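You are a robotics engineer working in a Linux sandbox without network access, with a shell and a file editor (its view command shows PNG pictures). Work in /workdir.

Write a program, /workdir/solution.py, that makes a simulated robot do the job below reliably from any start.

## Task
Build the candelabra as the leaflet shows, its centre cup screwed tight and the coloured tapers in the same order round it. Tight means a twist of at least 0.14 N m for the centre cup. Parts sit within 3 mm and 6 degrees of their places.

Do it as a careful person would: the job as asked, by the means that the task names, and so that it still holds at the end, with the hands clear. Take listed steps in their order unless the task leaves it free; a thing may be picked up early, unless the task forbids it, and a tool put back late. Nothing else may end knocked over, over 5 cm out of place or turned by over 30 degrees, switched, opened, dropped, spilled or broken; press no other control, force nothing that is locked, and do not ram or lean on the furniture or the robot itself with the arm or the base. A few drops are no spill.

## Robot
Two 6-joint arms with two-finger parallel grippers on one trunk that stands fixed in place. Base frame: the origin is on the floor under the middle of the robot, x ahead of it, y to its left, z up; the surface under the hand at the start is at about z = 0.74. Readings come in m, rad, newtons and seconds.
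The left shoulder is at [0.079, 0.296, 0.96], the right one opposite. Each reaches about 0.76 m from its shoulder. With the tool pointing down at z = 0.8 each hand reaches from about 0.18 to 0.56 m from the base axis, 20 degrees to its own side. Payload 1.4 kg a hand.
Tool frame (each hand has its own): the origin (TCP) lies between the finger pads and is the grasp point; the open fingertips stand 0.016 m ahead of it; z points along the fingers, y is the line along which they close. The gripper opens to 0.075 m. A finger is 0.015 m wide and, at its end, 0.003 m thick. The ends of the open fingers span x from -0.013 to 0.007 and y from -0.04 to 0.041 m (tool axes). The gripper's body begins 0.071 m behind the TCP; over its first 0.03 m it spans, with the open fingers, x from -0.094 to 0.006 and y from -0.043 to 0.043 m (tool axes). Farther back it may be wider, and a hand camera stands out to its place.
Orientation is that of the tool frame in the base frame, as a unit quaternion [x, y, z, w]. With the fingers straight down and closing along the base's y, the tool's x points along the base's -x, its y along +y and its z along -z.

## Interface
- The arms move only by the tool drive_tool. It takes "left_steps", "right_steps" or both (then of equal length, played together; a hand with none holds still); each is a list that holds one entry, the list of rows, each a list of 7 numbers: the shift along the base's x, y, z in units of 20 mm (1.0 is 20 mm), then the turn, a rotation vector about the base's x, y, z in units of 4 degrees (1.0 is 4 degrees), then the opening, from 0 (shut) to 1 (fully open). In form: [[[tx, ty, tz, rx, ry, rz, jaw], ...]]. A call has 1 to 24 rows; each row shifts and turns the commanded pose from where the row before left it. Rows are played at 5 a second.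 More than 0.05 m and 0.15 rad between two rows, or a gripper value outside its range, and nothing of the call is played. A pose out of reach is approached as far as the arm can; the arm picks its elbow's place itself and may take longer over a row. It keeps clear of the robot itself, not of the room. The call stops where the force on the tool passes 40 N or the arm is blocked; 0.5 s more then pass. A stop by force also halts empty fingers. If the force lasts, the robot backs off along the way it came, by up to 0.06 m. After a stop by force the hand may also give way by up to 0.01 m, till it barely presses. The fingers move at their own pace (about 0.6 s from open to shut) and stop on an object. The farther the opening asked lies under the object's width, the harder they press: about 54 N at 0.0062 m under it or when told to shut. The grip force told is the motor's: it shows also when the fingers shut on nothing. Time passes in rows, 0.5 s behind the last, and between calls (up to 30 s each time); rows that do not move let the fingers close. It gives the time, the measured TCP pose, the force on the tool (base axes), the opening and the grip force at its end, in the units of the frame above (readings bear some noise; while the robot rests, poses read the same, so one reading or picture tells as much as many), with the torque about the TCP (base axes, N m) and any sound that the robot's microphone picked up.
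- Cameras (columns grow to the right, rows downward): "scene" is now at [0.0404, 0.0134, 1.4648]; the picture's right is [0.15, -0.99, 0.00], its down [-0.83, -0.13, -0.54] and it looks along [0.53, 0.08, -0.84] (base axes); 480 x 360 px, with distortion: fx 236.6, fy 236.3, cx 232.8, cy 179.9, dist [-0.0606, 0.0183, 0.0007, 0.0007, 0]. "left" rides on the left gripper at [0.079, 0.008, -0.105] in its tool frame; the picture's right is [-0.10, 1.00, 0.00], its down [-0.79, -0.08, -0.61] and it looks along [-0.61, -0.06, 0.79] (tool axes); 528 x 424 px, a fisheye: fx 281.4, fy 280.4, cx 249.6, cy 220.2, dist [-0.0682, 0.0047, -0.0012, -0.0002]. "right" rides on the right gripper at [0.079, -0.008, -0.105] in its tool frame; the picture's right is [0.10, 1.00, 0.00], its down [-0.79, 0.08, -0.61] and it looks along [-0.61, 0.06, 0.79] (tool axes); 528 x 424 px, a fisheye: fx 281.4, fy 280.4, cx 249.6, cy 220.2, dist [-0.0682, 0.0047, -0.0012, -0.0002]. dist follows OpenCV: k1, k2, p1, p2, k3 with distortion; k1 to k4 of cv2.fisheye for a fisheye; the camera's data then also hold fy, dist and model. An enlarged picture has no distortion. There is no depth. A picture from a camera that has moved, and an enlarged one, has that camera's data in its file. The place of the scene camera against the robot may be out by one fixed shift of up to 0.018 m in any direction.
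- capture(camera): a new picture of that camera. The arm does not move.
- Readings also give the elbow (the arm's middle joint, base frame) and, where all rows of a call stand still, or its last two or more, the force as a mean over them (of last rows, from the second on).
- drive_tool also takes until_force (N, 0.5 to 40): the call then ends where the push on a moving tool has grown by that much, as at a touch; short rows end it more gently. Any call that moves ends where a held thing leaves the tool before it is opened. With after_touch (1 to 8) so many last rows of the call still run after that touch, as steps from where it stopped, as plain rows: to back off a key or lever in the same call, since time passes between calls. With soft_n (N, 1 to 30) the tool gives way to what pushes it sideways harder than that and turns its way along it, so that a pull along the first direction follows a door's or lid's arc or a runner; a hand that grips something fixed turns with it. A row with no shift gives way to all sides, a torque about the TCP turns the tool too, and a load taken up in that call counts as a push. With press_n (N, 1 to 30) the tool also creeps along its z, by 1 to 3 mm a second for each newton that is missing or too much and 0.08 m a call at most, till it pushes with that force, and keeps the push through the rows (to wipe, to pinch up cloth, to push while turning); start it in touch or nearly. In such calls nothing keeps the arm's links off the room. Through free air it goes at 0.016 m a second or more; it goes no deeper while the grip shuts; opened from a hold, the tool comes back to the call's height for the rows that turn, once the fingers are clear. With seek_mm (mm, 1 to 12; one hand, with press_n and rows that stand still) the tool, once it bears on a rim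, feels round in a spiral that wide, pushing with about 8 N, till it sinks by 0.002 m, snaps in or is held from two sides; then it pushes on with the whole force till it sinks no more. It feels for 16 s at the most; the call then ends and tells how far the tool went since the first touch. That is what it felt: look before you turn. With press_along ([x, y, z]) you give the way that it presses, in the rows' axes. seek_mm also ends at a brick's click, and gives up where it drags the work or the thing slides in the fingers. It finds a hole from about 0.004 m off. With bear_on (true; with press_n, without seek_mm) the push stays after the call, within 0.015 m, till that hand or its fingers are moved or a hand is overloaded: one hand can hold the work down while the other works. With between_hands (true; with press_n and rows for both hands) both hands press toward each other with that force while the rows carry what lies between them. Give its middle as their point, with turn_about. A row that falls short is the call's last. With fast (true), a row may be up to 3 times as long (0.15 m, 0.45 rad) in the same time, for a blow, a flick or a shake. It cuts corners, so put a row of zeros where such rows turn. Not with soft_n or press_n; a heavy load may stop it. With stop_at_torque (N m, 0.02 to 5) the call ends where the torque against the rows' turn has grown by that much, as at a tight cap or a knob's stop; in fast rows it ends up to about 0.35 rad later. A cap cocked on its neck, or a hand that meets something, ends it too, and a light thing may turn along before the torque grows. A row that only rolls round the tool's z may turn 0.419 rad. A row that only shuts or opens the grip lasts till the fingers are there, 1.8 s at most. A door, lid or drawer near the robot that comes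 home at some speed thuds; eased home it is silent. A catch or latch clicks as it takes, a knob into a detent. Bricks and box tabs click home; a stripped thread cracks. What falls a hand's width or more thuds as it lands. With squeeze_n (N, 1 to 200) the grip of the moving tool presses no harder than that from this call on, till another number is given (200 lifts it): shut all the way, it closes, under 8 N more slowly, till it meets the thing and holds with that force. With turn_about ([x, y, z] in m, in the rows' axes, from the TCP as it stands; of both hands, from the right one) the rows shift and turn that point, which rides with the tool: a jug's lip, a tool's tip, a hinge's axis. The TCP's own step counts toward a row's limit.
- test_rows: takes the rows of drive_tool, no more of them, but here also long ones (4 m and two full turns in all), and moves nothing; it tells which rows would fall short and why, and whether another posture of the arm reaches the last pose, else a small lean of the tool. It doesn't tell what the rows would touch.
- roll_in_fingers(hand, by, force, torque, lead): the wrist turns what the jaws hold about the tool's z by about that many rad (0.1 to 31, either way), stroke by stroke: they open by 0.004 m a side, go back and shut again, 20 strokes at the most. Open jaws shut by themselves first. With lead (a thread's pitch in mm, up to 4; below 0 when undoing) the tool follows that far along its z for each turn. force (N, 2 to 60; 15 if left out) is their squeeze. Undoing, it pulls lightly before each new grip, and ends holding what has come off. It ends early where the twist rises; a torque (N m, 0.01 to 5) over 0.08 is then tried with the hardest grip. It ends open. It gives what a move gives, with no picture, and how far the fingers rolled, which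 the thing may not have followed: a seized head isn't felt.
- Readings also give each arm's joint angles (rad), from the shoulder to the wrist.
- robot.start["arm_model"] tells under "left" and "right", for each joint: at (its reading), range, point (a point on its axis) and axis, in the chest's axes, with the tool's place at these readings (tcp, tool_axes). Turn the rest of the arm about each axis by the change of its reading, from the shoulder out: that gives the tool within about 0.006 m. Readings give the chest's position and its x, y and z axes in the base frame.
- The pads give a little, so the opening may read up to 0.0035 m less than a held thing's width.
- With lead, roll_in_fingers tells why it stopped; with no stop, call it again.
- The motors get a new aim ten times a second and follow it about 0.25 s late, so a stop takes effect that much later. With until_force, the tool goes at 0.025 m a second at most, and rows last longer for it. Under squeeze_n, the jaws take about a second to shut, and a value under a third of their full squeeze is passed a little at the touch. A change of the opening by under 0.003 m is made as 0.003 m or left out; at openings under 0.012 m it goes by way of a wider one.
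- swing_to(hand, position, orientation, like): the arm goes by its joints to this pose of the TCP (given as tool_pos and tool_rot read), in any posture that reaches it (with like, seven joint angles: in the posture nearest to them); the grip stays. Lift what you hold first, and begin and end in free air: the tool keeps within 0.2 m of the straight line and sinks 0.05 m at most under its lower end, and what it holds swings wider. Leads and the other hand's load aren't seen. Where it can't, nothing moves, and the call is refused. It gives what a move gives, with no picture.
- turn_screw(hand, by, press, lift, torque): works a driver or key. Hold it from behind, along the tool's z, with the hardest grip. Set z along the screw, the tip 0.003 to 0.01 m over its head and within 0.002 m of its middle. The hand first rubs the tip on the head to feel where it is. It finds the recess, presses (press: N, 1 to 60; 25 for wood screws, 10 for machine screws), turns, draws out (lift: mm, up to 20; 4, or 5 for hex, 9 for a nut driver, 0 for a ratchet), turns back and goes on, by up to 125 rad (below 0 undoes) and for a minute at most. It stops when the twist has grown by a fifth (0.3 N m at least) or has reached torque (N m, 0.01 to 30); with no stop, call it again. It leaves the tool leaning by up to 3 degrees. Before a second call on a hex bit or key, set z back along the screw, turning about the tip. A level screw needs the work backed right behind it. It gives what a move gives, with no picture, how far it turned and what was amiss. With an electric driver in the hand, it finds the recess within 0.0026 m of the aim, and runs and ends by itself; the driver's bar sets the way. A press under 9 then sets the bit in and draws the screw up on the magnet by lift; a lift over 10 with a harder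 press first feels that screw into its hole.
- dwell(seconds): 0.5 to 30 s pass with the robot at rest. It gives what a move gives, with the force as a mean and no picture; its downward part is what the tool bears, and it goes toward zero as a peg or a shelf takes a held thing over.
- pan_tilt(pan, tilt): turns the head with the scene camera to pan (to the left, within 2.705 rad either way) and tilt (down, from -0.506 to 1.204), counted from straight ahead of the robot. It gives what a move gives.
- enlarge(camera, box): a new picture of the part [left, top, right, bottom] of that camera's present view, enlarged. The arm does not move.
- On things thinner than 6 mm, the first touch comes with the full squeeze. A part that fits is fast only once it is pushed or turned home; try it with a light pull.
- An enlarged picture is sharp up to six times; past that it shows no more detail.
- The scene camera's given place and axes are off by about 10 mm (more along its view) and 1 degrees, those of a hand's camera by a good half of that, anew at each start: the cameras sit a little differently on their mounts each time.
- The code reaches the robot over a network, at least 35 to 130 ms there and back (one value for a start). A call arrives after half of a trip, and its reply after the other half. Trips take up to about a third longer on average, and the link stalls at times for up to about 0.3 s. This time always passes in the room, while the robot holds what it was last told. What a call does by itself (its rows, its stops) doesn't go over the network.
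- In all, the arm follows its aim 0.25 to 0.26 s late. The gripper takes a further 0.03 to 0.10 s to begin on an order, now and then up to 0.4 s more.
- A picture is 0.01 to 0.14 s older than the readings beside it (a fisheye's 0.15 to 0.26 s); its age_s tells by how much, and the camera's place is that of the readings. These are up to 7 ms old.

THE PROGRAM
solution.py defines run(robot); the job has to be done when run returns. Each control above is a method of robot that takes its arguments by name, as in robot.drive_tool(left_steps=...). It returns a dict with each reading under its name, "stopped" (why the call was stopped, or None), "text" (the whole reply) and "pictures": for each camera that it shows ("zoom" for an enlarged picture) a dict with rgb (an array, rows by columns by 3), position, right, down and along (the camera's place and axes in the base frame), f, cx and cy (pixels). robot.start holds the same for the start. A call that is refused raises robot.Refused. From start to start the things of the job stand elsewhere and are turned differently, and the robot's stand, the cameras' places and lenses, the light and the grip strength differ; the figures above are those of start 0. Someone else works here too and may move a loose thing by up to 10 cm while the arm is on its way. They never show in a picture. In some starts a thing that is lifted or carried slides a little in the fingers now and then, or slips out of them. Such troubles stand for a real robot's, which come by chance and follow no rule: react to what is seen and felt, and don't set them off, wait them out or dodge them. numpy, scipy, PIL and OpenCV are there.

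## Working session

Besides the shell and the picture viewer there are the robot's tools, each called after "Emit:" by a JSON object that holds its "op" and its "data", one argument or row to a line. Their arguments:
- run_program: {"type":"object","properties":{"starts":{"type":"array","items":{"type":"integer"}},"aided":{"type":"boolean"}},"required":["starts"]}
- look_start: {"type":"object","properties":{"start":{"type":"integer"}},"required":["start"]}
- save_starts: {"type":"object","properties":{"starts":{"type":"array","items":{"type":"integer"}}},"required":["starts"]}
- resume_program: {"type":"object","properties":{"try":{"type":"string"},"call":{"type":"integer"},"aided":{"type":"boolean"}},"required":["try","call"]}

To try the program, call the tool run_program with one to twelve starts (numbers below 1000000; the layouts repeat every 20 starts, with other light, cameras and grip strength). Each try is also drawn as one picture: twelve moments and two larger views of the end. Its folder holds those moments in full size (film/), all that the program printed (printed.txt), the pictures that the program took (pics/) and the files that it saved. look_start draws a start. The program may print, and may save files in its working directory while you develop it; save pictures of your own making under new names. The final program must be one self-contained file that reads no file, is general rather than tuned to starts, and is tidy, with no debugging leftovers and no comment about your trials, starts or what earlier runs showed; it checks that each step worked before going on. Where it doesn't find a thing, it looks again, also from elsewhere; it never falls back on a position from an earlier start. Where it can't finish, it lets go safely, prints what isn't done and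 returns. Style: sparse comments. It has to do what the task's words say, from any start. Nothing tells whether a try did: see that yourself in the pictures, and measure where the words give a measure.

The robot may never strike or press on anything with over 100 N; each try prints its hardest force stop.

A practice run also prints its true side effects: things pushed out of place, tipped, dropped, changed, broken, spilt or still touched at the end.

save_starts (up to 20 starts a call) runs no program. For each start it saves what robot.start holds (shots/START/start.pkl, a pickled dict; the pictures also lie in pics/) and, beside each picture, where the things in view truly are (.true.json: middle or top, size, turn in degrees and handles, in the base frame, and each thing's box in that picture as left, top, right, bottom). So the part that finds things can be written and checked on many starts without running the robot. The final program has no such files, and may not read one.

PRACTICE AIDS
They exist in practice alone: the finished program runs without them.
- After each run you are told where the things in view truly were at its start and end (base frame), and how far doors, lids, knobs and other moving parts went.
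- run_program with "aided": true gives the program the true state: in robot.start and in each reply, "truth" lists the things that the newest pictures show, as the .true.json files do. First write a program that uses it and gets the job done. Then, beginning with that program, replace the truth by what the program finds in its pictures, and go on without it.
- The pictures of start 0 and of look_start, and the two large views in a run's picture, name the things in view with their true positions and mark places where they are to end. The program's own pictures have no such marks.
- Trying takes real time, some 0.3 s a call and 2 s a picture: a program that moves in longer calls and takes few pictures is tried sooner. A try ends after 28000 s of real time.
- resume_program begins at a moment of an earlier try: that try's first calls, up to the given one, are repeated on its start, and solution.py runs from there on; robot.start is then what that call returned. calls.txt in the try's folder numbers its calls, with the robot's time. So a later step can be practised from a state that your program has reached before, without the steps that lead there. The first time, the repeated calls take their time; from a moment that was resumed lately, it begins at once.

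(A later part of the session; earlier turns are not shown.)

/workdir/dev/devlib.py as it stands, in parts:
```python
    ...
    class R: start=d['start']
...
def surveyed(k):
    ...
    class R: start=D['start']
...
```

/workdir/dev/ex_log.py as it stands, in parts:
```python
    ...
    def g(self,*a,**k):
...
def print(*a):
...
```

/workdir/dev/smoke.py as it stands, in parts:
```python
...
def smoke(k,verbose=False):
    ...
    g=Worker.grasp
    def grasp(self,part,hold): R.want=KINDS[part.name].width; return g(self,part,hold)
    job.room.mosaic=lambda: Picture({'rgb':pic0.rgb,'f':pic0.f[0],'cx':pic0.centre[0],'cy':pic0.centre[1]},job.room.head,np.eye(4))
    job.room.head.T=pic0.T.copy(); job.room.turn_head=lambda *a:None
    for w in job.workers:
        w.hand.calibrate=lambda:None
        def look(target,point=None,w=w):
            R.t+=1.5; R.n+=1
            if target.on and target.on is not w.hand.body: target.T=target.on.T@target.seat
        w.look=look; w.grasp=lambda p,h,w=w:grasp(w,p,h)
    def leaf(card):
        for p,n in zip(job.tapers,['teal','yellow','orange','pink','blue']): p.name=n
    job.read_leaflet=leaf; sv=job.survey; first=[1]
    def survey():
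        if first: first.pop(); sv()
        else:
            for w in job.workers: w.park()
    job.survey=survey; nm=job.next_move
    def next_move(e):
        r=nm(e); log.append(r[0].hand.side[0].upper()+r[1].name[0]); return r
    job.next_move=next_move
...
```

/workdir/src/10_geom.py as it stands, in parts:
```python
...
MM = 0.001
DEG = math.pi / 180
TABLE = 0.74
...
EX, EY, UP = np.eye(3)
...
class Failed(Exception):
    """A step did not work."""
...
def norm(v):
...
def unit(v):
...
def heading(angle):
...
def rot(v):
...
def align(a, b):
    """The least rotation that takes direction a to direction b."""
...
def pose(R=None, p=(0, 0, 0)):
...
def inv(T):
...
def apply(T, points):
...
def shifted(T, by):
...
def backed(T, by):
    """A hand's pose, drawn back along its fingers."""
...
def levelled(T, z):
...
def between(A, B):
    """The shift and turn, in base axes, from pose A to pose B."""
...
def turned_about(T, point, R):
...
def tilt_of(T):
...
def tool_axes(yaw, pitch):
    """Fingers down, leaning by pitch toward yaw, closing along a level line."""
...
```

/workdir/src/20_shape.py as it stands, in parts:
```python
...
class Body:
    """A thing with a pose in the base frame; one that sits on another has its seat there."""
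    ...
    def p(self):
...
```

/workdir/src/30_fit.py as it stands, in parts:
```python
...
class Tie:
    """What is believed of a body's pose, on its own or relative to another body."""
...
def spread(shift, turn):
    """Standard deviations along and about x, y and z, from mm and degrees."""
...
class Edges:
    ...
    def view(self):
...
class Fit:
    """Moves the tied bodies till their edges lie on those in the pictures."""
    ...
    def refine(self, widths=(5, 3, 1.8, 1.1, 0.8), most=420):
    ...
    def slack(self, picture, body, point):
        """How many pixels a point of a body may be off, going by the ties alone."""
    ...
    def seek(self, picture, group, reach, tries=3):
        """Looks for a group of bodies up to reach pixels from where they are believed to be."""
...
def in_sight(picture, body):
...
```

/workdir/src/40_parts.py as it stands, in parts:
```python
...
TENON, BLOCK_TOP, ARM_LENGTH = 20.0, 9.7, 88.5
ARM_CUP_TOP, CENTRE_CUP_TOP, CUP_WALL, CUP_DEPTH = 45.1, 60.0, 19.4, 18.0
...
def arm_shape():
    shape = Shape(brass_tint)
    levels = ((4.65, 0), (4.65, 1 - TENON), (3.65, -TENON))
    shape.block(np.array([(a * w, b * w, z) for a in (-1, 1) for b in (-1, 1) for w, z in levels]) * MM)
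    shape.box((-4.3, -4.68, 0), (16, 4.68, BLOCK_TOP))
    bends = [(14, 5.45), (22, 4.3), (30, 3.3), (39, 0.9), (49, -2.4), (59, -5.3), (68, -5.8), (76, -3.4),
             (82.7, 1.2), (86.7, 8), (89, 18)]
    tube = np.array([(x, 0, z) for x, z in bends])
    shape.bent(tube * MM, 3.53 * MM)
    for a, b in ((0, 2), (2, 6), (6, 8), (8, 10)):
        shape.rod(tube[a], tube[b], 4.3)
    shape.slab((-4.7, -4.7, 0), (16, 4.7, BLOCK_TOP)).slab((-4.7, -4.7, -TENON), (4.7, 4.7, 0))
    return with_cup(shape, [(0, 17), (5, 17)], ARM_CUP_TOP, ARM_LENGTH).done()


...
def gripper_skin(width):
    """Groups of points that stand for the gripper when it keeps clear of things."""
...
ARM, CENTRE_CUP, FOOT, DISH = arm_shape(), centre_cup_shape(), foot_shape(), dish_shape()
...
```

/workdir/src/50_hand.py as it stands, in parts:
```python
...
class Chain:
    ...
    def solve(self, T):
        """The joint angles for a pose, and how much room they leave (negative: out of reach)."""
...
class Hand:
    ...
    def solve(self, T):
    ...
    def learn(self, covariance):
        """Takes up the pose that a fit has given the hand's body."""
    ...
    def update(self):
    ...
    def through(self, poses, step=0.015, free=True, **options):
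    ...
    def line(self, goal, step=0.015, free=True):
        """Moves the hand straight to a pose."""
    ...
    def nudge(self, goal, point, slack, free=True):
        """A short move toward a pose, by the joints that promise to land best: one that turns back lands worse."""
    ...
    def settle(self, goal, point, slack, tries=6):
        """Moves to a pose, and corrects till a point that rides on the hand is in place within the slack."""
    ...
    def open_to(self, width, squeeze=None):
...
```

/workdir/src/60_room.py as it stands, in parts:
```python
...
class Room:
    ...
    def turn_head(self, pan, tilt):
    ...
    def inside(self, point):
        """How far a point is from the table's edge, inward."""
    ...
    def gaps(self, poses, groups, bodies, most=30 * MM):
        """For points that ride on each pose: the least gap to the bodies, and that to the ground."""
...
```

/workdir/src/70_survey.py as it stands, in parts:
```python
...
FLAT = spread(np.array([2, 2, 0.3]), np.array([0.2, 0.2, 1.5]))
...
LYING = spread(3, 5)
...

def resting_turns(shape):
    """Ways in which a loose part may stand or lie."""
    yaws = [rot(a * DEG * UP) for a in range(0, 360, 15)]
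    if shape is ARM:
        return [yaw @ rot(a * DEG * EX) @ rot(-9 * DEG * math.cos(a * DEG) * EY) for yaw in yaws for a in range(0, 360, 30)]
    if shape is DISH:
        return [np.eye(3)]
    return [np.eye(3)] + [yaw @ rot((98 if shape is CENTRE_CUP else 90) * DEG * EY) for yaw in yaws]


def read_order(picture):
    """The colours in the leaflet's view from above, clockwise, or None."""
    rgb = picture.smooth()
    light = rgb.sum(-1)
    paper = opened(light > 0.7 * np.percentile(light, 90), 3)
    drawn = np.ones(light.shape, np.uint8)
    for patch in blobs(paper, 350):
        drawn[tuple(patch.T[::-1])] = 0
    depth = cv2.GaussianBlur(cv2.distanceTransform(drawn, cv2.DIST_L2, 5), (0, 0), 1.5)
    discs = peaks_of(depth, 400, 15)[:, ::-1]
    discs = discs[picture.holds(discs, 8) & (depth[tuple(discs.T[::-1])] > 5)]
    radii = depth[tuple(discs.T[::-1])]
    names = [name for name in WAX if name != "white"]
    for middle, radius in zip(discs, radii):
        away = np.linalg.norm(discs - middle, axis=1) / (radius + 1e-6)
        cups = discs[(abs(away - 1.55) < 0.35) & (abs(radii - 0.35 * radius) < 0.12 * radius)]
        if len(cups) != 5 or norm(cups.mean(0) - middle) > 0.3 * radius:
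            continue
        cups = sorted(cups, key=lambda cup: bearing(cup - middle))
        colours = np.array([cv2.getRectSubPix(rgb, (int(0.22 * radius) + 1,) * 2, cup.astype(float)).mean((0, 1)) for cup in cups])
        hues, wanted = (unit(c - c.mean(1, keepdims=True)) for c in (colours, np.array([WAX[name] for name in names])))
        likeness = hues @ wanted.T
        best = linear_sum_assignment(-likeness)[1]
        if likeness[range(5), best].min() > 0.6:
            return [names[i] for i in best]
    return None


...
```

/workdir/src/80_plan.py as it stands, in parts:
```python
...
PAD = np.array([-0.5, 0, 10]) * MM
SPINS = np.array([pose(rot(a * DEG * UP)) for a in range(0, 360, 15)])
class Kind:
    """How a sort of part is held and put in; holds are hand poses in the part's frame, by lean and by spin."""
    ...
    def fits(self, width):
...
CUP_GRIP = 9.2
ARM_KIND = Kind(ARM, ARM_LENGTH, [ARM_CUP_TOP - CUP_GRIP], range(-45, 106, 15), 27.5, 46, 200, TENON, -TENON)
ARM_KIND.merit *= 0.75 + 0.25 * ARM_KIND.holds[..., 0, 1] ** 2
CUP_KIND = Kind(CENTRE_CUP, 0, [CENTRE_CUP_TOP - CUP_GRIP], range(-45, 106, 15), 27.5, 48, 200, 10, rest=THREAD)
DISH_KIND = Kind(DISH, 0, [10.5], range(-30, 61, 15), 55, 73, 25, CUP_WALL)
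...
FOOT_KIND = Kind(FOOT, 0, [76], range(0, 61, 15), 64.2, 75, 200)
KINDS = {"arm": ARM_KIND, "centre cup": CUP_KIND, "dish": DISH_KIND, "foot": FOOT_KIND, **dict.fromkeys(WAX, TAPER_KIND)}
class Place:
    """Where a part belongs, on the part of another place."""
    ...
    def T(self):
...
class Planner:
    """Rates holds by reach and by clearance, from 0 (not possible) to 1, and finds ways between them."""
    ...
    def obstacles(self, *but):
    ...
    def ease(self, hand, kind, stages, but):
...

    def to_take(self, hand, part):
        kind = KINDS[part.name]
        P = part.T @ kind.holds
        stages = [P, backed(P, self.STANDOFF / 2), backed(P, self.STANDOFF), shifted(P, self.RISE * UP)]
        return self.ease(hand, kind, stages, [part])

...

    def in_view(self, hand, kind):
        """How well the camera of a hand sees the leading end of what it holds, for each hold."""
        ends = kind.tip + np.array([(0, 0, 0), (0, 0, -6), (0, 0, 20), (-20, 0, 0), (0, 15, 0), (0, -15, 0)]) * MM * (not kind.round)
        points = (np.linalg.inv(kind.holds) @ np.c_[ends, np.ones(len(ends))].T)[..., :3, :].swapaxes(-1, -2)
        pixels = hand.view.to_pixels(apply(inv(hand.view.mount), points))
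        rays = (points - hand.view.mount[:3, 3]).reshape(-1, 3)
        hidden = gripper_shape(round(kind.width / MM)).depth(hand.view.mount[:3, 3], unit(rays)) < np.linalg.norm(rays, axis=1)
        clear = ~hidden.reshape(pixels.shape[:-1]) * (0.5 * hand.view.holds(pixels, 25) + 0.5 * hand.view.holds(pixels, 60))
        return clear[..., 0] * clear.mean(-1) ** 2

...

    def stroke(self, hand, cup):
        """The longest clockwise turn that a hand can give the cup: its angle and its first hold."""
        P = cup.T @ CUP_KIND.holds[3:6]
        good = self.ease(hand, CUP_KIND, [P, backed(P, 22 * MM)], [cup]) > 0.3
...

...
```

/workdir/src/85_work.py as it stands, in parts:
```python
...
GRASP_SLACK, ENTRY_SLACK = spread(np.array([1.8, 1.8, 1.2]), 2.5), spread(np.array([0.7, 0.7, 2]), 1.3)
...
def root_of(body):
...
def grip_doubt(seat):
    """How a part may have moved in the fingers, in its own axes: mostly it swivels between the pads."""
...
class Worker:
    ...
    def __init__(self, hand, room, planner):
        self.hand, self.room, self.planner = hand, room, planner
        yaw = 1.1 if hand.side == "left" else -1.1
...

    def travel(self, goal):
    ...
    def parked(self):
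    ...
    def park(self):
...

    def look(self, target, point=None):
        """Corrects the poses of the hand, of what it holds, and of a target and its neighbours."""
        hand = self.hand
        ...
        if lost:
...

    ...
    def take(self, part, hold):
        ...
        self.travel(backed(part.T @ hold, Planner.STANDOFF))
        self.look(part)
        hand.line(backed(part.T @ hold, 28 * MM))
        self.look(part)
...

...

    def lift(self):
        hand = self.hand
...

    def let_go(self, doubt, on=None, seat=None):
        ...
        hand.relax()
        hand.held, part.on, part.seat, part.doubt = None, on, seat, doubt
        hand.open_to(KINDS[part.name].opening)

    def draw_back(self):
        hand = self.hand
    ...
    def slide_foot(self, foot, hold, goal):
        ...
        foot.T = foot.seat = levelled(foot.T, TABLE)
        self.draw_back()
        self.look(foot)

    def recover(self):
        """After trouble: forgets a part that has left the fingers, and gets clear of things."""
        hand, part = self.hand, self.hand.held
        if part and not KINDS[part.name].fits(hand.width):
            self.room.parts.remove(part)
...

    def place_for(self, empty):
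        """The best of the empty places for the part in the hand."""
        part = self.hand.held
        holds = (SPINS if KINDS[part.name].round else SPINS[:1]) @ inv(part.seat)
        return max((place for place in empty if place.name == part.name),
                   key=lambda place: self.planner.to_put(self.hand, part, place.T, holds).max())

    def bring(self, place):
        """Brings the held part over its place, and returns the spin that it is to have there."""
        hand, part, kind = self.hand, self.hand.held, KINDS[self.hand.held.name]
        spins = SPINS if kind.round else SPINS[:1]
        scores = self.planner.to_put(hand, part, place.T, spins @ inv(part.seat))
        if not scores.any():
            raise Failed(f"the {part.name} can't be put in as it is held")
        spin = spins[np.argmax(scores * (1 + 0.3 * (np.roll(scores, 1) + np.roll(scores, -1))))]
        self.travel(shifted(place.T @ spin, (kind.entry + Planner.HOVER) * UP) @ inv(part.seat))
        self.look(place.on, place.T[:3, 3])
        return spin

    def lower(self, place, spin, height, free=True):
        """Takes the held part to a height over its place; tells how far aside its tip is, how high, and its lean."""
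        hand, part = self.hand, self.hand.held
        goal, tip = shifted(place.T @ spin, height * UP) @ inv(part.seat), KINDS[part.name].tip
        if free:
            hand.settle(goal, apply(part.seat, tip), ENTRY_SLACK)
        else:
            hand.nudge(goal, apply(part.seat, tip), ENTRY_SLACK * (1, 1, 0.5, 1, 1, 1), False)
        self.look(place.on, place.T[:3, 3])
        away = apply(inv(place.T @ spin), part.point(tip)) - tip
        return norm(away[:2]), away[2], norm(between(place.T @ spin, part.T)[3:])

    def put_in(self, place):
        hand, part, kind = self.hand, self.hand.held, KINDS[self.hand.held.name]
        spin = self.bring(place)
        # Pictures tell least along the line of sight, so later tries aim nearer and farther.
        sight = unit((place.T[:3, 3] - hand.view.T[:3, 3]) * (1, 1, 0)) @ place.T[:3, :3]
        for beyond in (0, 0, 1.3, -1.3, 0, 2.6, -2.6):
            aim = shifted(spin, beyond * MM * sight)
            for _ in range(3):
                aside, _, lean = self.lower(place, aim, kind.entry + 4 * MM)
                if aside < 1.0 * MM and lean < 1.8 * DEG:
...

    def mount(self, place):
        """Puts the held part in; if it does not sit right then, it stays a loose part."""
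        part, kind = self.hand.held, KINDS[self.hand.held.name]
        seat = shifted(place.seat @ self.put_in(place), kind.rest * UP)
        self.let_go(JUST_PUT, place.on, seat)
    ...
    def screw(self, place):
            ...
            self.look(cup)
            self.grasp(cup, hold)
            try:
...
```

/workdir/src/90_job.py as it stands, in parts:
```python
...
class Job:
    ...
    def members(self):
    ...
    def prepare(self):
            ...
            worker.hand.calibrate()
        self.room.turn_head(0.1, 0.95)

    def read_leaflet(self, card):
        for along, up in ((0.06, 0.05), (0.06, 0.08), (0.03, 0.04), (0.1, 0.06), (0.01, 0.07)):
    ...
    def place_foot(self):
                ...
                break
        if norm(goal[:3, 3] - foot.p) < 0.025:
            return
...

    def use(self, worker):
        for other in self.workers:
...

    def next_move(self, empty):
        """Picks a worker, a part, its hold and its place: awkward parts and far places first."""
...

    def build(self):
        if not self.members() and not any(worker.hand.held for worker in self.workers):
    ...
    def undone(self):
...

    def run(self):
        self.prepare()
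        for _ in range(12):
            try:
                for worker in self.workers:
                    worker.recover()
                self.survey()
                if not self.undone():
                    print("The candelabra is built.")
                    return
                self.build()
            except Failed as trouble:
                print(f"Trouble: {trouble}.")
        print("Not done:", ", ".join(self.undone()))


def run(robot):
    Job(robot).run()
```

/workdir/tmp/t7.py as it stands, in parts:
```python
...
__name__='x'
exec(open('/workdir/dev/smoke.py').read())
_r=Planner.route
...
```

View /workdir/tmp/a.png

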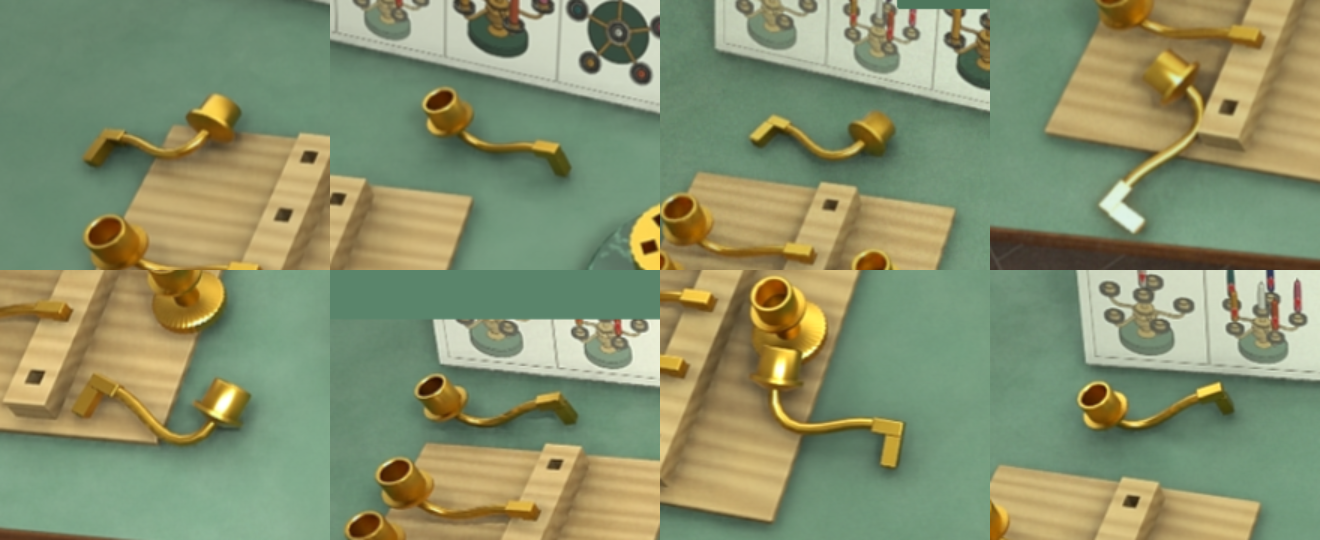

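```bash
cd /workdir && cat > tmp/t16.py <<'E'
exec(open('/workdir/dev/devlib.py').read())
for k,i in ((16,1),(14,0),(4,0)):
    link,room,hands=surveyed(k); P=Planner(room); h=hands[0]
    b=[b for b in room.parts if b.name=='arm' and not b.on][i]
    room.parts=[p for p in room.parts if p is b or p.name!='arm']
    print(k,b.p, h.chain.base)
    for name,F,leans,op in (('cup',pose(None,(.0885,0,.036)),range(30,151,10),46),('flange',pose(None,(.0885,0,.024)),range(30,181,10),52),('tube55',pose(align(UP,unit([1,0,-.25])),(.055,0,-.0042)),range(30,151,10),26),('tube25',pose(align(UP,unit([1,0,-.14])),(.025,0,.004)),range(30,151,10),26)):
        S=np.array([pose(rot(a*DEG*UP)) for a in range(0,360,5)])
        H=b.T@F@S@np.array([pose(R,-R@PAD) for R in [tool_axes(0,l*DEG) for l in leans]])[:,None]
        r=h.solve(H)[1]; good=r>0; th,gr=room.gaps(H[good],gripper_skin(op),P.obstacles(b)); sc=np.minimum(np.minimum(th/.016,gr/.004),r[good]/.3)
        for j in np.argsort(-sc)[:2]: print('  ',name,'room %.2f things %.1f ground %.1f tilt %.0f'%(r[good][j],th[j]/MM,gr[j]/MM,180-tilt_of(H[good][j])/DEG),np.array(leans)[np.argwhere(good)[j][0]],(h.solve(H[good][j])[0]/DEG).round())
print(h.chain.low/DEG,h.chain.high/DEG)
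E
python3 tmp/t16.py
```

```text
16 [0.6752 0.4869 0.7622] [0.0599 0.3    0.    ]
   cup room 0.18 things 24.1 ground 25.1 tilt 48 50 [-28.  70.  50.  13.  81.   5.]
   cup room 0.18 things 18.1 ground 27.3 tilt 47 50 [-27.  70.  50.  14.  85.   9.]
   flange room 0.20 things 18.6 ground 13.3 tilt 48 50 [-28.  71.  51.  12.  81.   5.]
   flange room 0.19 things 28.8 ground 11.1 tilt 48 50 [-28.  71.  50.  12.  76.   2.]
   tube55 room 0.06 things 30.0 ground -5.5 tilt 31 120 [-25.  76.  41.  32.  91.  90.]
   tube55 room 0.20 things 30.0 ground -5.6 tilt 37 110 [-28.  74.  51.  20.  79.  90.]
   tube25 room 0.44 things 16.3 ground 7.0 tilt 44 100 [-27.  68.  64.   6.  75.  90.]
   tube25 room 0.35 things 15.8 ground 7.4 tilt 37 110 [-24.  68.  60.  16.  87.  90.]
14 [0.6708 0.3565 0.745 ] [0.06   0.3001 0.    ]
   cup room 0.27 things 18.6 ground 2.6 tilt 34 120 [  8.  67.  55.  25.  97. -27.]
   cup room 0.25 things 10.4 ground 8.8 tilt 38 130 [ -1.  67.  54.  25.  70. -20.]
   flange room 0.31 things 22.7 ground 4.2 tilt 31 120 [  6.  65.  58.  26.  93. -26.]
   flange room 0.27 things 15.9 ground 6.5 tilt 39 130 [ -3.  67.  55.  27.  66. -19.]
   tube55 room 0.03 things -0.8 ground 0.3 tilt 40 70 [  -2.   53.   95.   -6.   76. -116.]
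   tube55 room 0.07 things -3.0 ground -0.5 tilt 45 70 [  -2.   53.   99.  -14.   73. -114.]
   tube25 room 0.00 things -2.9 ground -0.7 tilt 31 50 [   7.   69.   60.   29.  113. -118.]
   tube25 room 0.00 things 4.0 ground -1.3 tilt 24 60 [   4.   66.   61.   31.  101. -118.]
4 [0.5502 0.4823 0.7618] [0.06   0.2999 0.    ]
   cup room 0.82 things 30.0 ground 21.1 tilt 50 60 [-17.  55.  81.  -6.  90.  -3.]
   cup room 0.80 things 30.0 ground 21.9 tilt 49 60 [-19.  55.  81.  -5.  84.  -7.]
   flange room 0.75 things 30.0 ground 11.0 tilt 49 60 [-21.  58.  78.  -3.  74. -14.]
   flange room 0.80 things 30.0 ground 10.7 tilt 49 60 [-20.  57.  80.  -6.  79. -10.]
   tube55 room 0.00 things 30.0 ground -4.7 tilt 28 140 [-24.  76.  36.  48.  71. -11.]
   tube55 room 0.47 things 30.0 ground -5.0 tilt 37 150 [-24.  63.  66.  21.  69.  -8.]
   tube25 room 0.58 things 30.0 ground 7.7 tilt 32 140 [-24.  57.  71.  25.  71. -14.]
   tube25 room 0.76 things 30.0 ground 8.4 tilt 44 150 [-28.  54.  84.   7.  62.  -5.]
[-148.0002  -88.        2.0002  -88.        2.0002 -118.0001] [173.     118.0001 175.0002  88.     178.0002 118.0001]
```

```bash
cd /workdir && python3 - <<'E'
import re
def sub(f,a,b,n=1):
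    s=open(f).read(); assert a in s,(f,a); open(f,'w').write(s.replace(a,b) if n==0 else s.replace(a,b,n))
def cut(f,a,b,new):
    s=open(f).read(); i=s.index(a); j=s.index(b,i) if b else len(s); open(f,'w').write(s[:i]+new+s[j:])
W='src/85_work.py'; P='src/80_plan.py'; J='src/90_job.py'; S='src/70_survey.py'
sub('src/40_parts.py',"(4.65, 1 - TENON), (3.65, -TENON))","(4.65, 2.5 - TENON), (3.65, -TENON))")
# attitudes
cut(S,"def resting_turns","def read_order",'''def attitudes(shape):
    """Ways in which a loose part may stand or lie."""
    if shape is ARM:
        return [rot(a * DEG * EX) @ rot(-9 * DEG * math.cos(a * DEG) * EY) for a in range(0, 360, 30)]
    return [np.eye(3)] + [rot((98 if shape is CENTRE_CUP else 90) * DEG * EY)] * (shape is not DISH)


def resting_turns(shape):
    return [rot(a * DEG * UP) @ R for R in attitudes(shape) for a in range(0, 360, 360 if R[2, 2] == 1 else 15)]


''')
# planner
sub(P,"range(-45, 106, 15), 27.5, 46, 200, TENON, -TENON)","range(-40, 101, 10), 27.5, 46, 200, TENON, -TENON)")
sub(P,"CUP_KIND = Kind(CENTRE","FLANGE_KIND = Kind(ARM, ARM_LENGTH, [ARM_CUP_TOP - CUP_WALL - 1.8], range(0, 131, 10), 36.8, 54, 200)\nCUP_KIND = Kind(CENTRE")
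cut(P,"    def to_take(self","    def in_view",'''    def to_take(self, hand, part, kind=None):
        kind = kind or KINDS[part.name]
        P = part.T @ kind.holds
        stages = [P, backed(P, self.STANDOFF / 2), backed(P, self.STANDOFF), shifted(P, self.RISE * UP)]
        return self.ease(hand, kind, stages, [part])

    def to_put(self, hand, part, T, holds, kind=None):
        kind = kind or KINDS[part.name]
        P = T @ holds
        stages = [P, shifted(P, (kind.entry + self.HOVER) * UP), backed(P, self.STANDOFF / 2), backed(P, self.STANDOFF * 0.8)]
        return self.ease(hand, kind, stages, [part])

''')
sub(P,"    def stroke(self",'''    def free_poses(self, hand, part):
        """Random poses in which a part could rest near a hand, on level ground and clear of other things."""
        turns = attitudes(part.shape)
        for _ in range(1500):
            R = rot(self.random.uniform(0, 2 * math.pi) * UP) @ turns[self.random.integers(len(turns))]
            spot = hand.chain.base + self.random.uniform(0.24, 0.5) * heading(self.random.uniform(-1, 1))
            T = pose(R, spot - R @ part.shape.middle)
            points = apply(T, part.shape.hull)
            ground = np.r_[self.room.ground(points, 8 * MM), self.room.ground(points, -8 * MM)]
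            T = shifted(T, (ground.max() - points[:, 2].min()) * UP)
            if np.ptp(ground) < MM and self.room.inside(spot) > part.shape.radius + 0.02:
                if self.room.gaps(T, [KINDS[part.name].skin], self.obstacles(part))[0][0] > 15 * MM:
                    yield T

    def new_rest(self, hand, part, kind, holds, merits, places):
        """Where to lay a part down so that it can be taken better: the score, the hold and the pose."""
        options = [(0, None, None)]
        for T in self.free_poses(hand, part):
            scores = merits * self.to_put(hand, part, T, holds, kind)
            if scores.max() > 0.1:
                options.append((scores.max(), holds[scores.argmax()], T))
            if len(options) > 40:
                break
        if len(options) == 1 or not places:
            return max(options, key=lambda option: option[0])
        laid = [Body(part.name, part.shape, T) for _, _, T in options[1:]]
        before, part.T = part.T, shifted(part.T, UP)
        onward = self.moves(hand, laid, places)[0].max(1)
        part.T = before
        return max(((score * (after + 0.01), hold, T) for (score, hold, T), after in zip(options[1:], onward)), key=lambda o: o[0])

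    def stroke(self''')
# worker
sub(W,"self.hand, self.room, self.planner = hand, room, planner","self.hand, self.room, self.planner, self.grip = hand, room, planner, None")
cut(W,"    def look(self","    def lift(self",'''    def look(self, target, point=None, twice=False):
        """Corrects the poses of the hand, of what it holds, and of a target and its neighbours."""
        hand = self.hand
        wanted = [target] + [hand.held] * (hand.held not in (None, target))
        framed = [b.point(b.shape.hull) for b in (wanted if point is None else wanted[1:])]
        point = target.middle() if point is None else point
        framed = np.vstack([point, point + 0.04 * np.eye(3), point - 0.04 * np.eye(3)] + framed)
        pictures = [hand.picture(framed, 25)] + ([self.room.picture(framed)] if twice else [])
        lost = self.locate(pictures, wanted, point, 1) and self.locate(pictures, wanted, point, 4)
        if lost:
            raise Failed(f"the {lost.name} is not where it was expected")

    def locate(self, pictures, wanted, point, widen):
        """Fits the bodies round a point to the pictures; returns one of the wanted ones if it was not found."""
        hand, room, target, picture = self.hand, self.room, wanted[0], pictures[0]
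        seen = [b for b in room.boards + room.parts if in_sight(picture, b)]
        near = sorted(seen, key=lambda b: norm(b.middle() - point) - b.shape.radius)[:7]
        shown = list(dict.fromkeys(wanted + near))
        roots = {root_of(b) for b in shown}
        tied = [b for b in room.boards + room.parts if root_of(b) in roots]
        ties = {b: Tie(b, b.doubt, b.on, b.seat) for b in tied} | {hand.body: hand.tie()}
        for body in (hand.held, root_of(target)):
            if body in room.parts:
                ties[body].weight /= widen ** 2
        fit = Fit([picture], shown, list(ties.values()), room.boards + room.parts + [hand.body])
        before = {b: b.T for b in ties}
        reach = {b: np.clip(3 * fit.slack(picture, b, b.middle()), 16, 130) for b in wanted}
        standing = [b for b in shown if b is not hand.held]
        rigid = Fit([picture], standing, [ties[b] for b in (hand.body, hand.held) if b], fit.others)
        rigid.seek(picture, standing, reach[target], 4).refine((3, 2), 200)
        for body in wanted:
            if body is hand.held or body.match < 0.6:
                fit.seek(picture, [body], min(reach[body], 40 * widen), 2)
        fit.refine((3, 2, 1.2, 0.8))
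        lost = next((b for b in wanted if b.match < 0.42 or fit.found[b] < 25), None)
        if not lost and len(pictures) > 1:
            fit = self.from_above(fit, pictures[1], wanted)
        for body, T in before.items():
            if lost or body in room.parts and not body.on and body.seat is None and body is not target:
                body.T = T
        if not lost:
            at = fit.slot[hand.body]
            hand.learn(fit.covariance[at, at])
            for body in tied:
                if body.name == "foot" and not body.on:
                    body.seat, body.doubt = levelled(body.T, TABLE), FLAT
        return lost

    def from_above(self, fit, picture, wanted):
        """Adds the scene camera's picture to a fit, which settles the depth along the hand camera's view."""
        picture.carrier = Body("head", None, self.room.head.T)
        tie = Tie(picture.carrier, spread(8, 0.6))
        above = Fit([picture], fit.shown, [tie], fit.others)
        above.seek(picture, [b for b in fit.shown if root_of(b) is root_of(wanted[0])], 50).refine((3, 2, 1.5), 200)
        if above.match < 0.35:
            return fit
        return Fit(fit.pictures + [picture], fit.shown, fit.ties + [tie], fit.others).refine((3, 2, 1.5, 1, 0.8))

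    def take(self, part, hold, kind=None):
        hand, kind = self.hand, kind or KINDS[part.name]
        hand.jaw = kind.opening / 0.075
        self.travel(backed(part.T @ hold, Planner.STANDOFF))
        self.look(part)
        hand.line(backed(part.T @ hold, 28 * MM))
        self.look(part)
        self.grasp(part, hold, kind)

    def grasp(self, part, hold, kind):
        hand, self.grip = self.hand, kind
        hand.settle(part.T @ hold, PAD, GRASP_SLACK, 3)
        hand.open_to(0, kind.squeeze)
        if not kind.fits(hand.width):
            hand.open_to(kind.opening)
            raise Failed(f"the fingers did not close on the {part.name}")
        seat = inv(hand.T) @ part.T
        middle = apply(seat, apply(hold, PAD))
        seat = shifted(turned_about(seat, middle, align(seat[:3, 2], seat[:3, 2] * (1, 0, 1))), -middle[1] * EY)
        hand.held, part.on, part.seat, part.doubt = part, hand.body, seat, grip_doubt(seat)
        hand.update()

''')
sub(W,"hand.open_to(KINDS[part.name].opening)\n\n    def draw_back","hand.open_to(self.grip.opening)\n\n    def draw_back")
sub(W,"if part and not KINDS[part.name].fits(hand.width):","if part and not self.grip.fits(hand.width):")
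sub(W,"self.grasp(cup, hold)","self.grasp(cup, hold, CUP_KIND)")
sub(W,"    def recover(self):",'''    def lay_down(self, T):
        """Lays the held part on the ground, and leaves it to the next survey to find how it has come to rest."""
        hand, part = self.hand, self.hand.held
        self.travel(shifted(T, Planner.HOVER * UP) @ inv(part.seat))
        self.look(min(self.room.boards, key=lambda board: norm(board.p - part.p)), T[:3, 3], True, False)
        hand.line(shifted(T, -2 * MM * UP) @ inv(part.seat), 0.005, False)
        self.let_go(LYING)
        self.draw_back()

    def recover(self):''')
cut(W,"    def place_for(self","    def mount(self",'''    def place_for(self, empty):
        """The best of the empty places for the part in the hand, if any will do."""
        part = self.hand.held
        holds = (SPINS if self.grip.round else SPINS[:1]) @ inv(part.seat)
        rated = [(self.planner.to_put(self.hand, part, place.T, holds).max(), place) for place in empty
                 if place.name == part.name and self.grip is KINDS[part.name]]
        score, place = max(rated, key=lambda pair: pair[0], default=(0, None))
        return place if score > 0 else None

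    def bring(self, place):
        """Brings the held part over its place, and returns the spin that it is to have there."""
        hand, part, kind = self.hand, self.hand.held, self.grip
        spins = SPINS if kind.round else SPINS[:1]
        scores = self.planner.to_put(hand, part, place.T, spins @ inv(part.seat))
        if not scores.any():
            raise Failed(f"the {part.name} can't be put in as it is held")
        spin = spins[np.argmax(scores * (1 + 0.3 * (np.roll(scores, 1) + np.roll(scores, -1))))]
        self.travel(shifted(place.T @ spin, (kind.entry + Planner.HOVER) * UP) @ inv(part.seat))
        self.look(place.on, place.T[:3, 3])
        return spin

    def gauge(self, place, spin):
        """Looks, and tells how far aside of its place the held part's tip is, how high, and how it leans."""
        part, tip = self.hand.held, self.grip.tip
        self.look(place.on, place.T[:3, 3], True)
        away = apply(inv(place.T @ spin), part.point(tip)) - tip
        return norm(away[:2]), away[2], norm(between(place.T @ spin, part.T)[3:])

    def lower(self, place, spin, height, free=True):
        """Takes the held part to a height over its place."""
        hand, part = self.hand, self.hand.held
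        goal, tip = shifted(place.T @ spin, height * UP) @ inv(part.seat), apply(part.seat, self.grip.tip)
        if free:
            hand.settle(goal, tip, ENTRY_SLACK, 3)
        else:
            hand.nudge(goal, tip, ENTRY_SLACK * (1, 1, 0.5, 1, 1, 1), False)
        return self.gauge(place, spin)

    def wiggle(self, place, spin, heights, radius, rock):
        """Presses the held part down, circling so that it finds its hole, or rocking so that it does not bind."""
        goal, poses = place.T @ spin, []
        for share in np.linspace(0, 1, 31)[1:]:
            swing = min(share / (0.7 if radius > MM else 0.15), 1, (1 - share) / 0.1)
            way = swing * heading(5 * math.pi * share)
            T = shifted(goal, np.interp(share, (0, 0.7), heights) * UP + radius * way)
            poses.append(turned_about(T, goal[:3, 3], rot(rock * (way - 0.5 * swing * goal[:3, 1]))))
        self.hand.through(np.array(poses) @ inv(self.hand.held.seat), 0.5 * max(radius, rock / 4), False)
        return self.gauge(place, spin)

    def enter(self, place, spin):
        """Starts the held part in its place; returns how high it still is."""
        kind = self.grip
        for radius in (3 * MM, 4 * MM, 5 * MM):
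            for _ in range(3):
                aside, _, lean = self.lower(place, spin, kind.entry + 4 * MM)
                if aside < 1.2 * MM and lean < 2 * DEG:
                    break
            height = self.lower(place, spin, kind.entry - 7 * MM, False)[1]
            if height > kind.entry - 2.2 * MM:
                height = self.wiggle(place, spin, [kind.entry - 6 * MM] * 2, radius, 0)[1]
            if height < kind.entry - 2.2 * MM:
                return height
        raise Failed(f"the {self.hand.held.name} does not go in")

    def put_in(self, place):
        kind, spin = self.grip, self.bring(place)
        height = self.enter(place, spin)
        for extra, rock in ((4, 2), (6, 3), (9, 3.5), (12, 4)):
            goal = kind.rest - extra * MM
            if height < kind.rest + 1.2 * MM:
                break
            if not kind.round:
                height = self.wiggle(place, spin, (height - 3 * MM, goal), 0, rock * DEG)[1]
            elif extra < 6:
                height = self.lower(place, spin, goal, False)[1]
            else:
                height = self.wiggle(place, spin, (height - 3 * MM, max(goal, height - 7 * MM)), 2 * MM, 0)[1]
        return spin

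''')
sub(W,"part, kind = self.hand.held, KINDS[self.hand.held.name]\n        seat = shifted(place.seat","part, kind = self.hand.held, self.grip\n        seat = shifted(place.seat")
sub(W,"""        self.draw_back()
        self.look(part)
        off =""","""        self.draw_back()
        self.look(part, None, True)
        off =""")
sub(W,"""        self.look(min(self.room.boards, key=lambda board: norm(board.p - part.p)), T[:3, 3], True, False)
        hand.line(shifted(T, -2 * MM * UP)""","""        self.look(part)
        hand.line(shifted(T, -3 * MM * UP)""")
# job
cut(J,"        if norm(goal[:3, 3] - foot.p) < 0.025:","    def use(self",'''        else:
            goal = foot.T
        goal = goal @ self.best_turn(goal)
        scores = np.array([self.planner.to_take(w.hand, foot) * self.planner.to_put(w.hand, foot, goal, FOOT_KIND.holds)
                           for w in self.workers]) * FOOT_KIND.merit
        best = np.unravel_index(scores.argmax(), scores.shape)
        if scores[best] > 0 and norm(between(foot.T, goal) * (1, 1, 1, 0, 0, 0.15)) > 0.025:
            self.use(self.workers[best[0]]).slide_foot(foot, FOOT_KIND.holds[best[1:]], goal)

    def best_turn(self, T):
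        """The turn of the foot at a pose that makes its hardest socket easiest."""
        turns = [pose(rot(a * DEG * UP)) for a in (0, 12, -12, 24, -24, 36)]
        places = [Place("arm", place.base, turn @ place.seat) for turn in turns for place in self.arms]
        arms = [b for b in self.room.parts if b.name == "arm"]
        before, self.foot.T = self.foot.T, T
        scores = np.max([self.planner.moves(w.hand, arms, places)[0].max(0) for w in self.workers], 0) if arms else np.ones(30)
        self.foot.T = before
        return turns[scores.reshape(6, 5).min(1).argmax()]

''')
cut(J,"    def next_move(self","    def build(self",'''    def loose_for(self, empty):
        loose = [b for b in self.room.parts if b.name in [place.name for place in empty] and b not in self.members()]
        if not loose:
            raise Failed(f"no {empty[0].name} was found")
        return [b for b in loose if root_of(b) is self.foot] or loose

    def next_move(self, loose, empty):
        """Picks a worker, a part, its hold and its place: awkward parts and far places first."""
        options = [self.planner.moves(worker.hand, loose, empty) for worker in self.workers]
        scores = np.array([scores * (0.7 if worker.parked() else 1) for worker, (scores, _) in zip(self.workers, options)])
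        moves = []
        for i, j in zip(*linear_sum_assignment(-np.log(scores.max(0) + 1e-3))):
            k = scores[:, i, j].argmax()
            worker, score = self.workers[k], scores[k, i, j]
            urge = 1 + (tilt_of(loose[i].T) > 20 * DEG) + norm((empty[j].T[:3, 3] - worker.hand.chain.base)[:2])
            if score > 0.03:
                moves.append((urge * (score > 0.2) + 0.01 * score, worker, loose[i], options[k][1][i, j], empty[j]))
        return max(moves, key=lambda move: move[0])[1:] if moves else None

    def shift_loose(self, loose, empty):
        """Lays an awkward part down where it can be taken well."""
        options = []
        for worker, part in itertools.product(self.workers, loose):
            for kind in [KINDS[part.name]] + [FLANGE_KIND] * (part.name == "arm"):
                merits = self.planner.to_take(worker.hand, part, kind).ravel()
                best = np.argsort(-merits)[:min(12, np.count_nonzero(merits))]
                if len(best):
                    holds = kind.holds.reshape(-1, 4, 4)[best]
                    options.append((*self.planner.new_rest(worker.hand, part, kind, holds, merits[best], empty), worker, part, kind))
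        score, hold, T, worker, part, kind = max(options, key=lambda option: option[0], default=[0] * 6)
        if not score:
            raise Failed(f"no hand can take the {loose[0].name}")
        self.use(worker).take(part, hold, kind)
        worker.lift()
        worker.lay_down(T)

    def put_aside(self, worker, empty):
        hand = worker.hand
        T = self.planner.new_rest(hand, hand.held, worker.grip, inv(hand.held.seat)[None], 1, empty)[2]
        if T is None:
            raise Failed(f"there is no room to lay the {hand.held.name} down")
        self.use(worker).lay_down(T)

    def fill(self, places):
        for _ in range(len(places) + 4):
            empty = [place for place in places if not place.part]
            if not empty:
                return
            worker = next((w for w in self.workers if w.hand.held), None)
            if worker and worker.place_for(empty):
                self.use(worker).mount(worker.place_for(empty))
            elif worker:
                self.put_aside(worker, [place for place in empty if place.name == worker.hand.held.name])
                self.survey()
            elif move := self.next_move(self.loose_for(empty), empty):
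                worker, part, hold, place = move
                self.use(worker).take(part, hold)
                worker.lift()
                worker.mount(place)
            else:
                self.shift_loose(self.loose_for(empty), empty)
                self.survey()
        raise Failed(f"the {empty[0].name} does not sit right")

''')
cut(J,"    def run(self):","def run(robot)",'''    def run(self):
        ready = False
        for _ in range(12):
            try:
                ready = ready or self.prepare()
                for worker in self.workers:
                    worker.recover()
                self.survey()
                if not self.undone():
                    print("The candelabra is built.")
                    return
                self.build()
            except Failed as trouble:
                print(f"Trouble: {trouble}.")
        self.give_up()

    def give_up(self):
        for worker in self.workers:
            try:
                worker.recover()
                if worker.hand.held:
                    self.put_aside(worker, [])
                worker.park()
            except Failed as trouble:
                print(f"Trouble: {trouble}.")
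        print("Not done:", ", ".join(self.undone()) or "the last check")


''')
sub(J,"        self.room.turn_head(0.1, 0.95)\n","        self.room.turn_head(0.1, 0.95)\n        return True\n")
# smoke
sub('dev/smoke.py',"def grasp(self,part,hold): R.want=KINDS[part.name].width; return g(self,part,hold)","def grasp(self,part,hold,kind): R.want=kind.width; log.append('~'*(kind is FLANGE_KIND)); return g(self,part,hold,kind)")
sub('dev/smoke.py',"def look(target,point=None,w=w):","def look(target,point=None,twice=False,w=w):")
sub('dev/smoke.py',"lambda p,h,w=w:grasp(w,p,h)","lambda p,h,k,w=w:grasp(w,p,h,k)")
sub('dev/smoke.py',"""def next_move(e):
        r=nm(e); log.append(r[0].hand.side[0].upper()+r[1].name[0]); return r""","""def next_move(l,e):
        r=nm(l,e); log.append('*' if not r else r[0].hand.side[0].upper()+r[1].name[0]+'%.0f'%(18-tilt_of(r[3].T@r[2])/DEG/10)); return r""")
E
(python3 dev/smoke.py 13 14 2 5 > tmp/s1.txt 2>&1 &) ; timeout 550 python3 dev/smoke.py 16 17 8 9 > tmp/s2.txt 2>&1; sleep 20; tail -n 12 tmp/s1.txt tmp/s2.txt
```

```text
==> tmp/s1.txt <==
13 57s sim 781 calls 431 [0.33 0.07] La1La2La3La0*~La0Lc3Rd4Rd4Rd2Rd4Rd2Rd0Rw3Rt4Rb4Ry3Rp3Ro3 ['The candelabra is built.'] [4.  5.  1.9]
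14 46s sim 791 calls 427 [0.38 0.06] La7La2La2La1*~La6Lc3Rd4Rd4Rd3Rd2Rd2Rd0Rw3Rb4Rt4Rp3Ry3Ro3 ['The candelabra is built.'] [2.4 3.  2.3]
2 40s sim 759 calls 416 [0.3901 0.0601] La2La4La2La0La2Lc3Rd3Rd4Rd3Rd3Rd2Rd2Rw3Rt6Rb4Ry3Rp5Ro3 ['The candelabra is built.'] [3.9 3.  2.5]
5 56s sim 550 calls 283 [0.39   0.1201] La6La3La0La3La2Lc3Ld3Rd3Rd3Rd2Ld2********** ['Trouble: no way was found for the left hand.', 'Trouble: no hand can take the dish.', 'Not done: dish not in place, white not in place, teal not in place, ye'] [3.6 4.  1.6]

==> tmp/s2.txt <==
16 100s sim 812 calls 427 [0.4001 0.1001] La5La3La3La2La5Lc3Rd3Rd3Ld4Rd2Ld3Rd3Rw4Ry6Rt4Ro4Rb4Rp5 ['Trouble: no way was found for the left hand.', 'The candelabra is built.'] [8.  4.  3.1]
17 46s sim 795 calls 432 [0.34 0.06] La3La3La2La0*~La1Lc3Rd3Rd4Rd2Rd2Rd2Rd2Rw3Ry4Ro4Rt3Rp3Rb3 ['The candelabra is built.'] [1.6 4.  1.8]
8 37s sim 761 calls 415 [0.3302 0.06  ] La5La3La1La2La1Lc3Rd3Rd4Rd3Rd2Rd2Rd0Rw3Rt4Ry3Rb3Ro3Rp3 ['The candelabra is built.'] [1.8 4.  2.1]
9 30s sim 529 calls 277 [0.3402 0.0601] La6La0La3La2La1Lc3Rd4Rd4Rd2Rd2Rd0************ ['Trouble: no hand can take the dish.', 'Not done: dish not in place, white not in place, teal not in place, ye'] [1.8 4.  1.6]
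```

```bash
cd /workdir && cat > tmp/t17.py <<'E'
import sys
__name__='x'
exec(open('/workdir/dev/smoke.py').read())
job=smoke(int(sys.argv[1]))
for b in job.room.parts:
    if b.name=='dish' and b not in job.members():
        a=[job.planner.to_take(w.hand,b).max() for w in job.workers]
        keep=job.room.parts; job.room.parts=[p for p in keep if root_of(p) is not job.foot]
        print(b.p,tilt_of(b.T)/DEG,a,[job.planner.to_take(w.hand,b).max() for w in job.workers],sorted((round(norm(p.middle()-b.p),3),p.name) for p in keep)[1:4],[bd.p for bd in job.room.boards]); job.room.parts=keep
E
python3 tmp/t17.py 5 | cut -c1-330 & python3 tmp/t17.py 9 | cut -c1-330; wait
```

```text
9 32s sim 529 calls 277 [0.3402 0.0601] La6La0La3La2La1Lc3Rd4Rd4Rd2Rd2Rd0************ ['Trouble: no hand can take the dish.', 'Not done: dish not in place, white not in place, teal not in place, ye'] [1.9 4.  1.6]
[ 0.4304 -0.047   0.7474] 0.6176351491249026 [np.float64(0.0), np.float64(0.0)] [np.float64(0.7721567921414281), np.float64(0.9875768185243977)] [(0.099, 'teal'), (0.128, 'arm'), (0.134, 'dish')] [array([0.443 , 0.4605, 0.74  ]), array([ 0.4449, -0.1603,  0.74  ])]
5 60s sim 550 calls 283 [0.39   0.1201] La6La3La0La3La2Lc3Ld3Rd3Rd3Rd2Ld2********** ['Trouble: no way was found for the left hand.', 'Trouble: no hand can take the dish.', 'Not done: dish not in place, white not in place, teal not in place, ye'] [3.9 4.  1.6]
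[ 0.432  -0.0172  0.7473] 0.4476470723624939 [np.float64(0.0), np.float64(0.0)] [np.float64(0.8734740715591376), np.float64(0.8379525628252427)] [(0.094, 'teal'), (0.126, 'white'), (0.131, 'arm')] [array([0.4388, 0.4967, 0.74  ]), array([ 0.4538, -0.1016,  0.74  ])]
```

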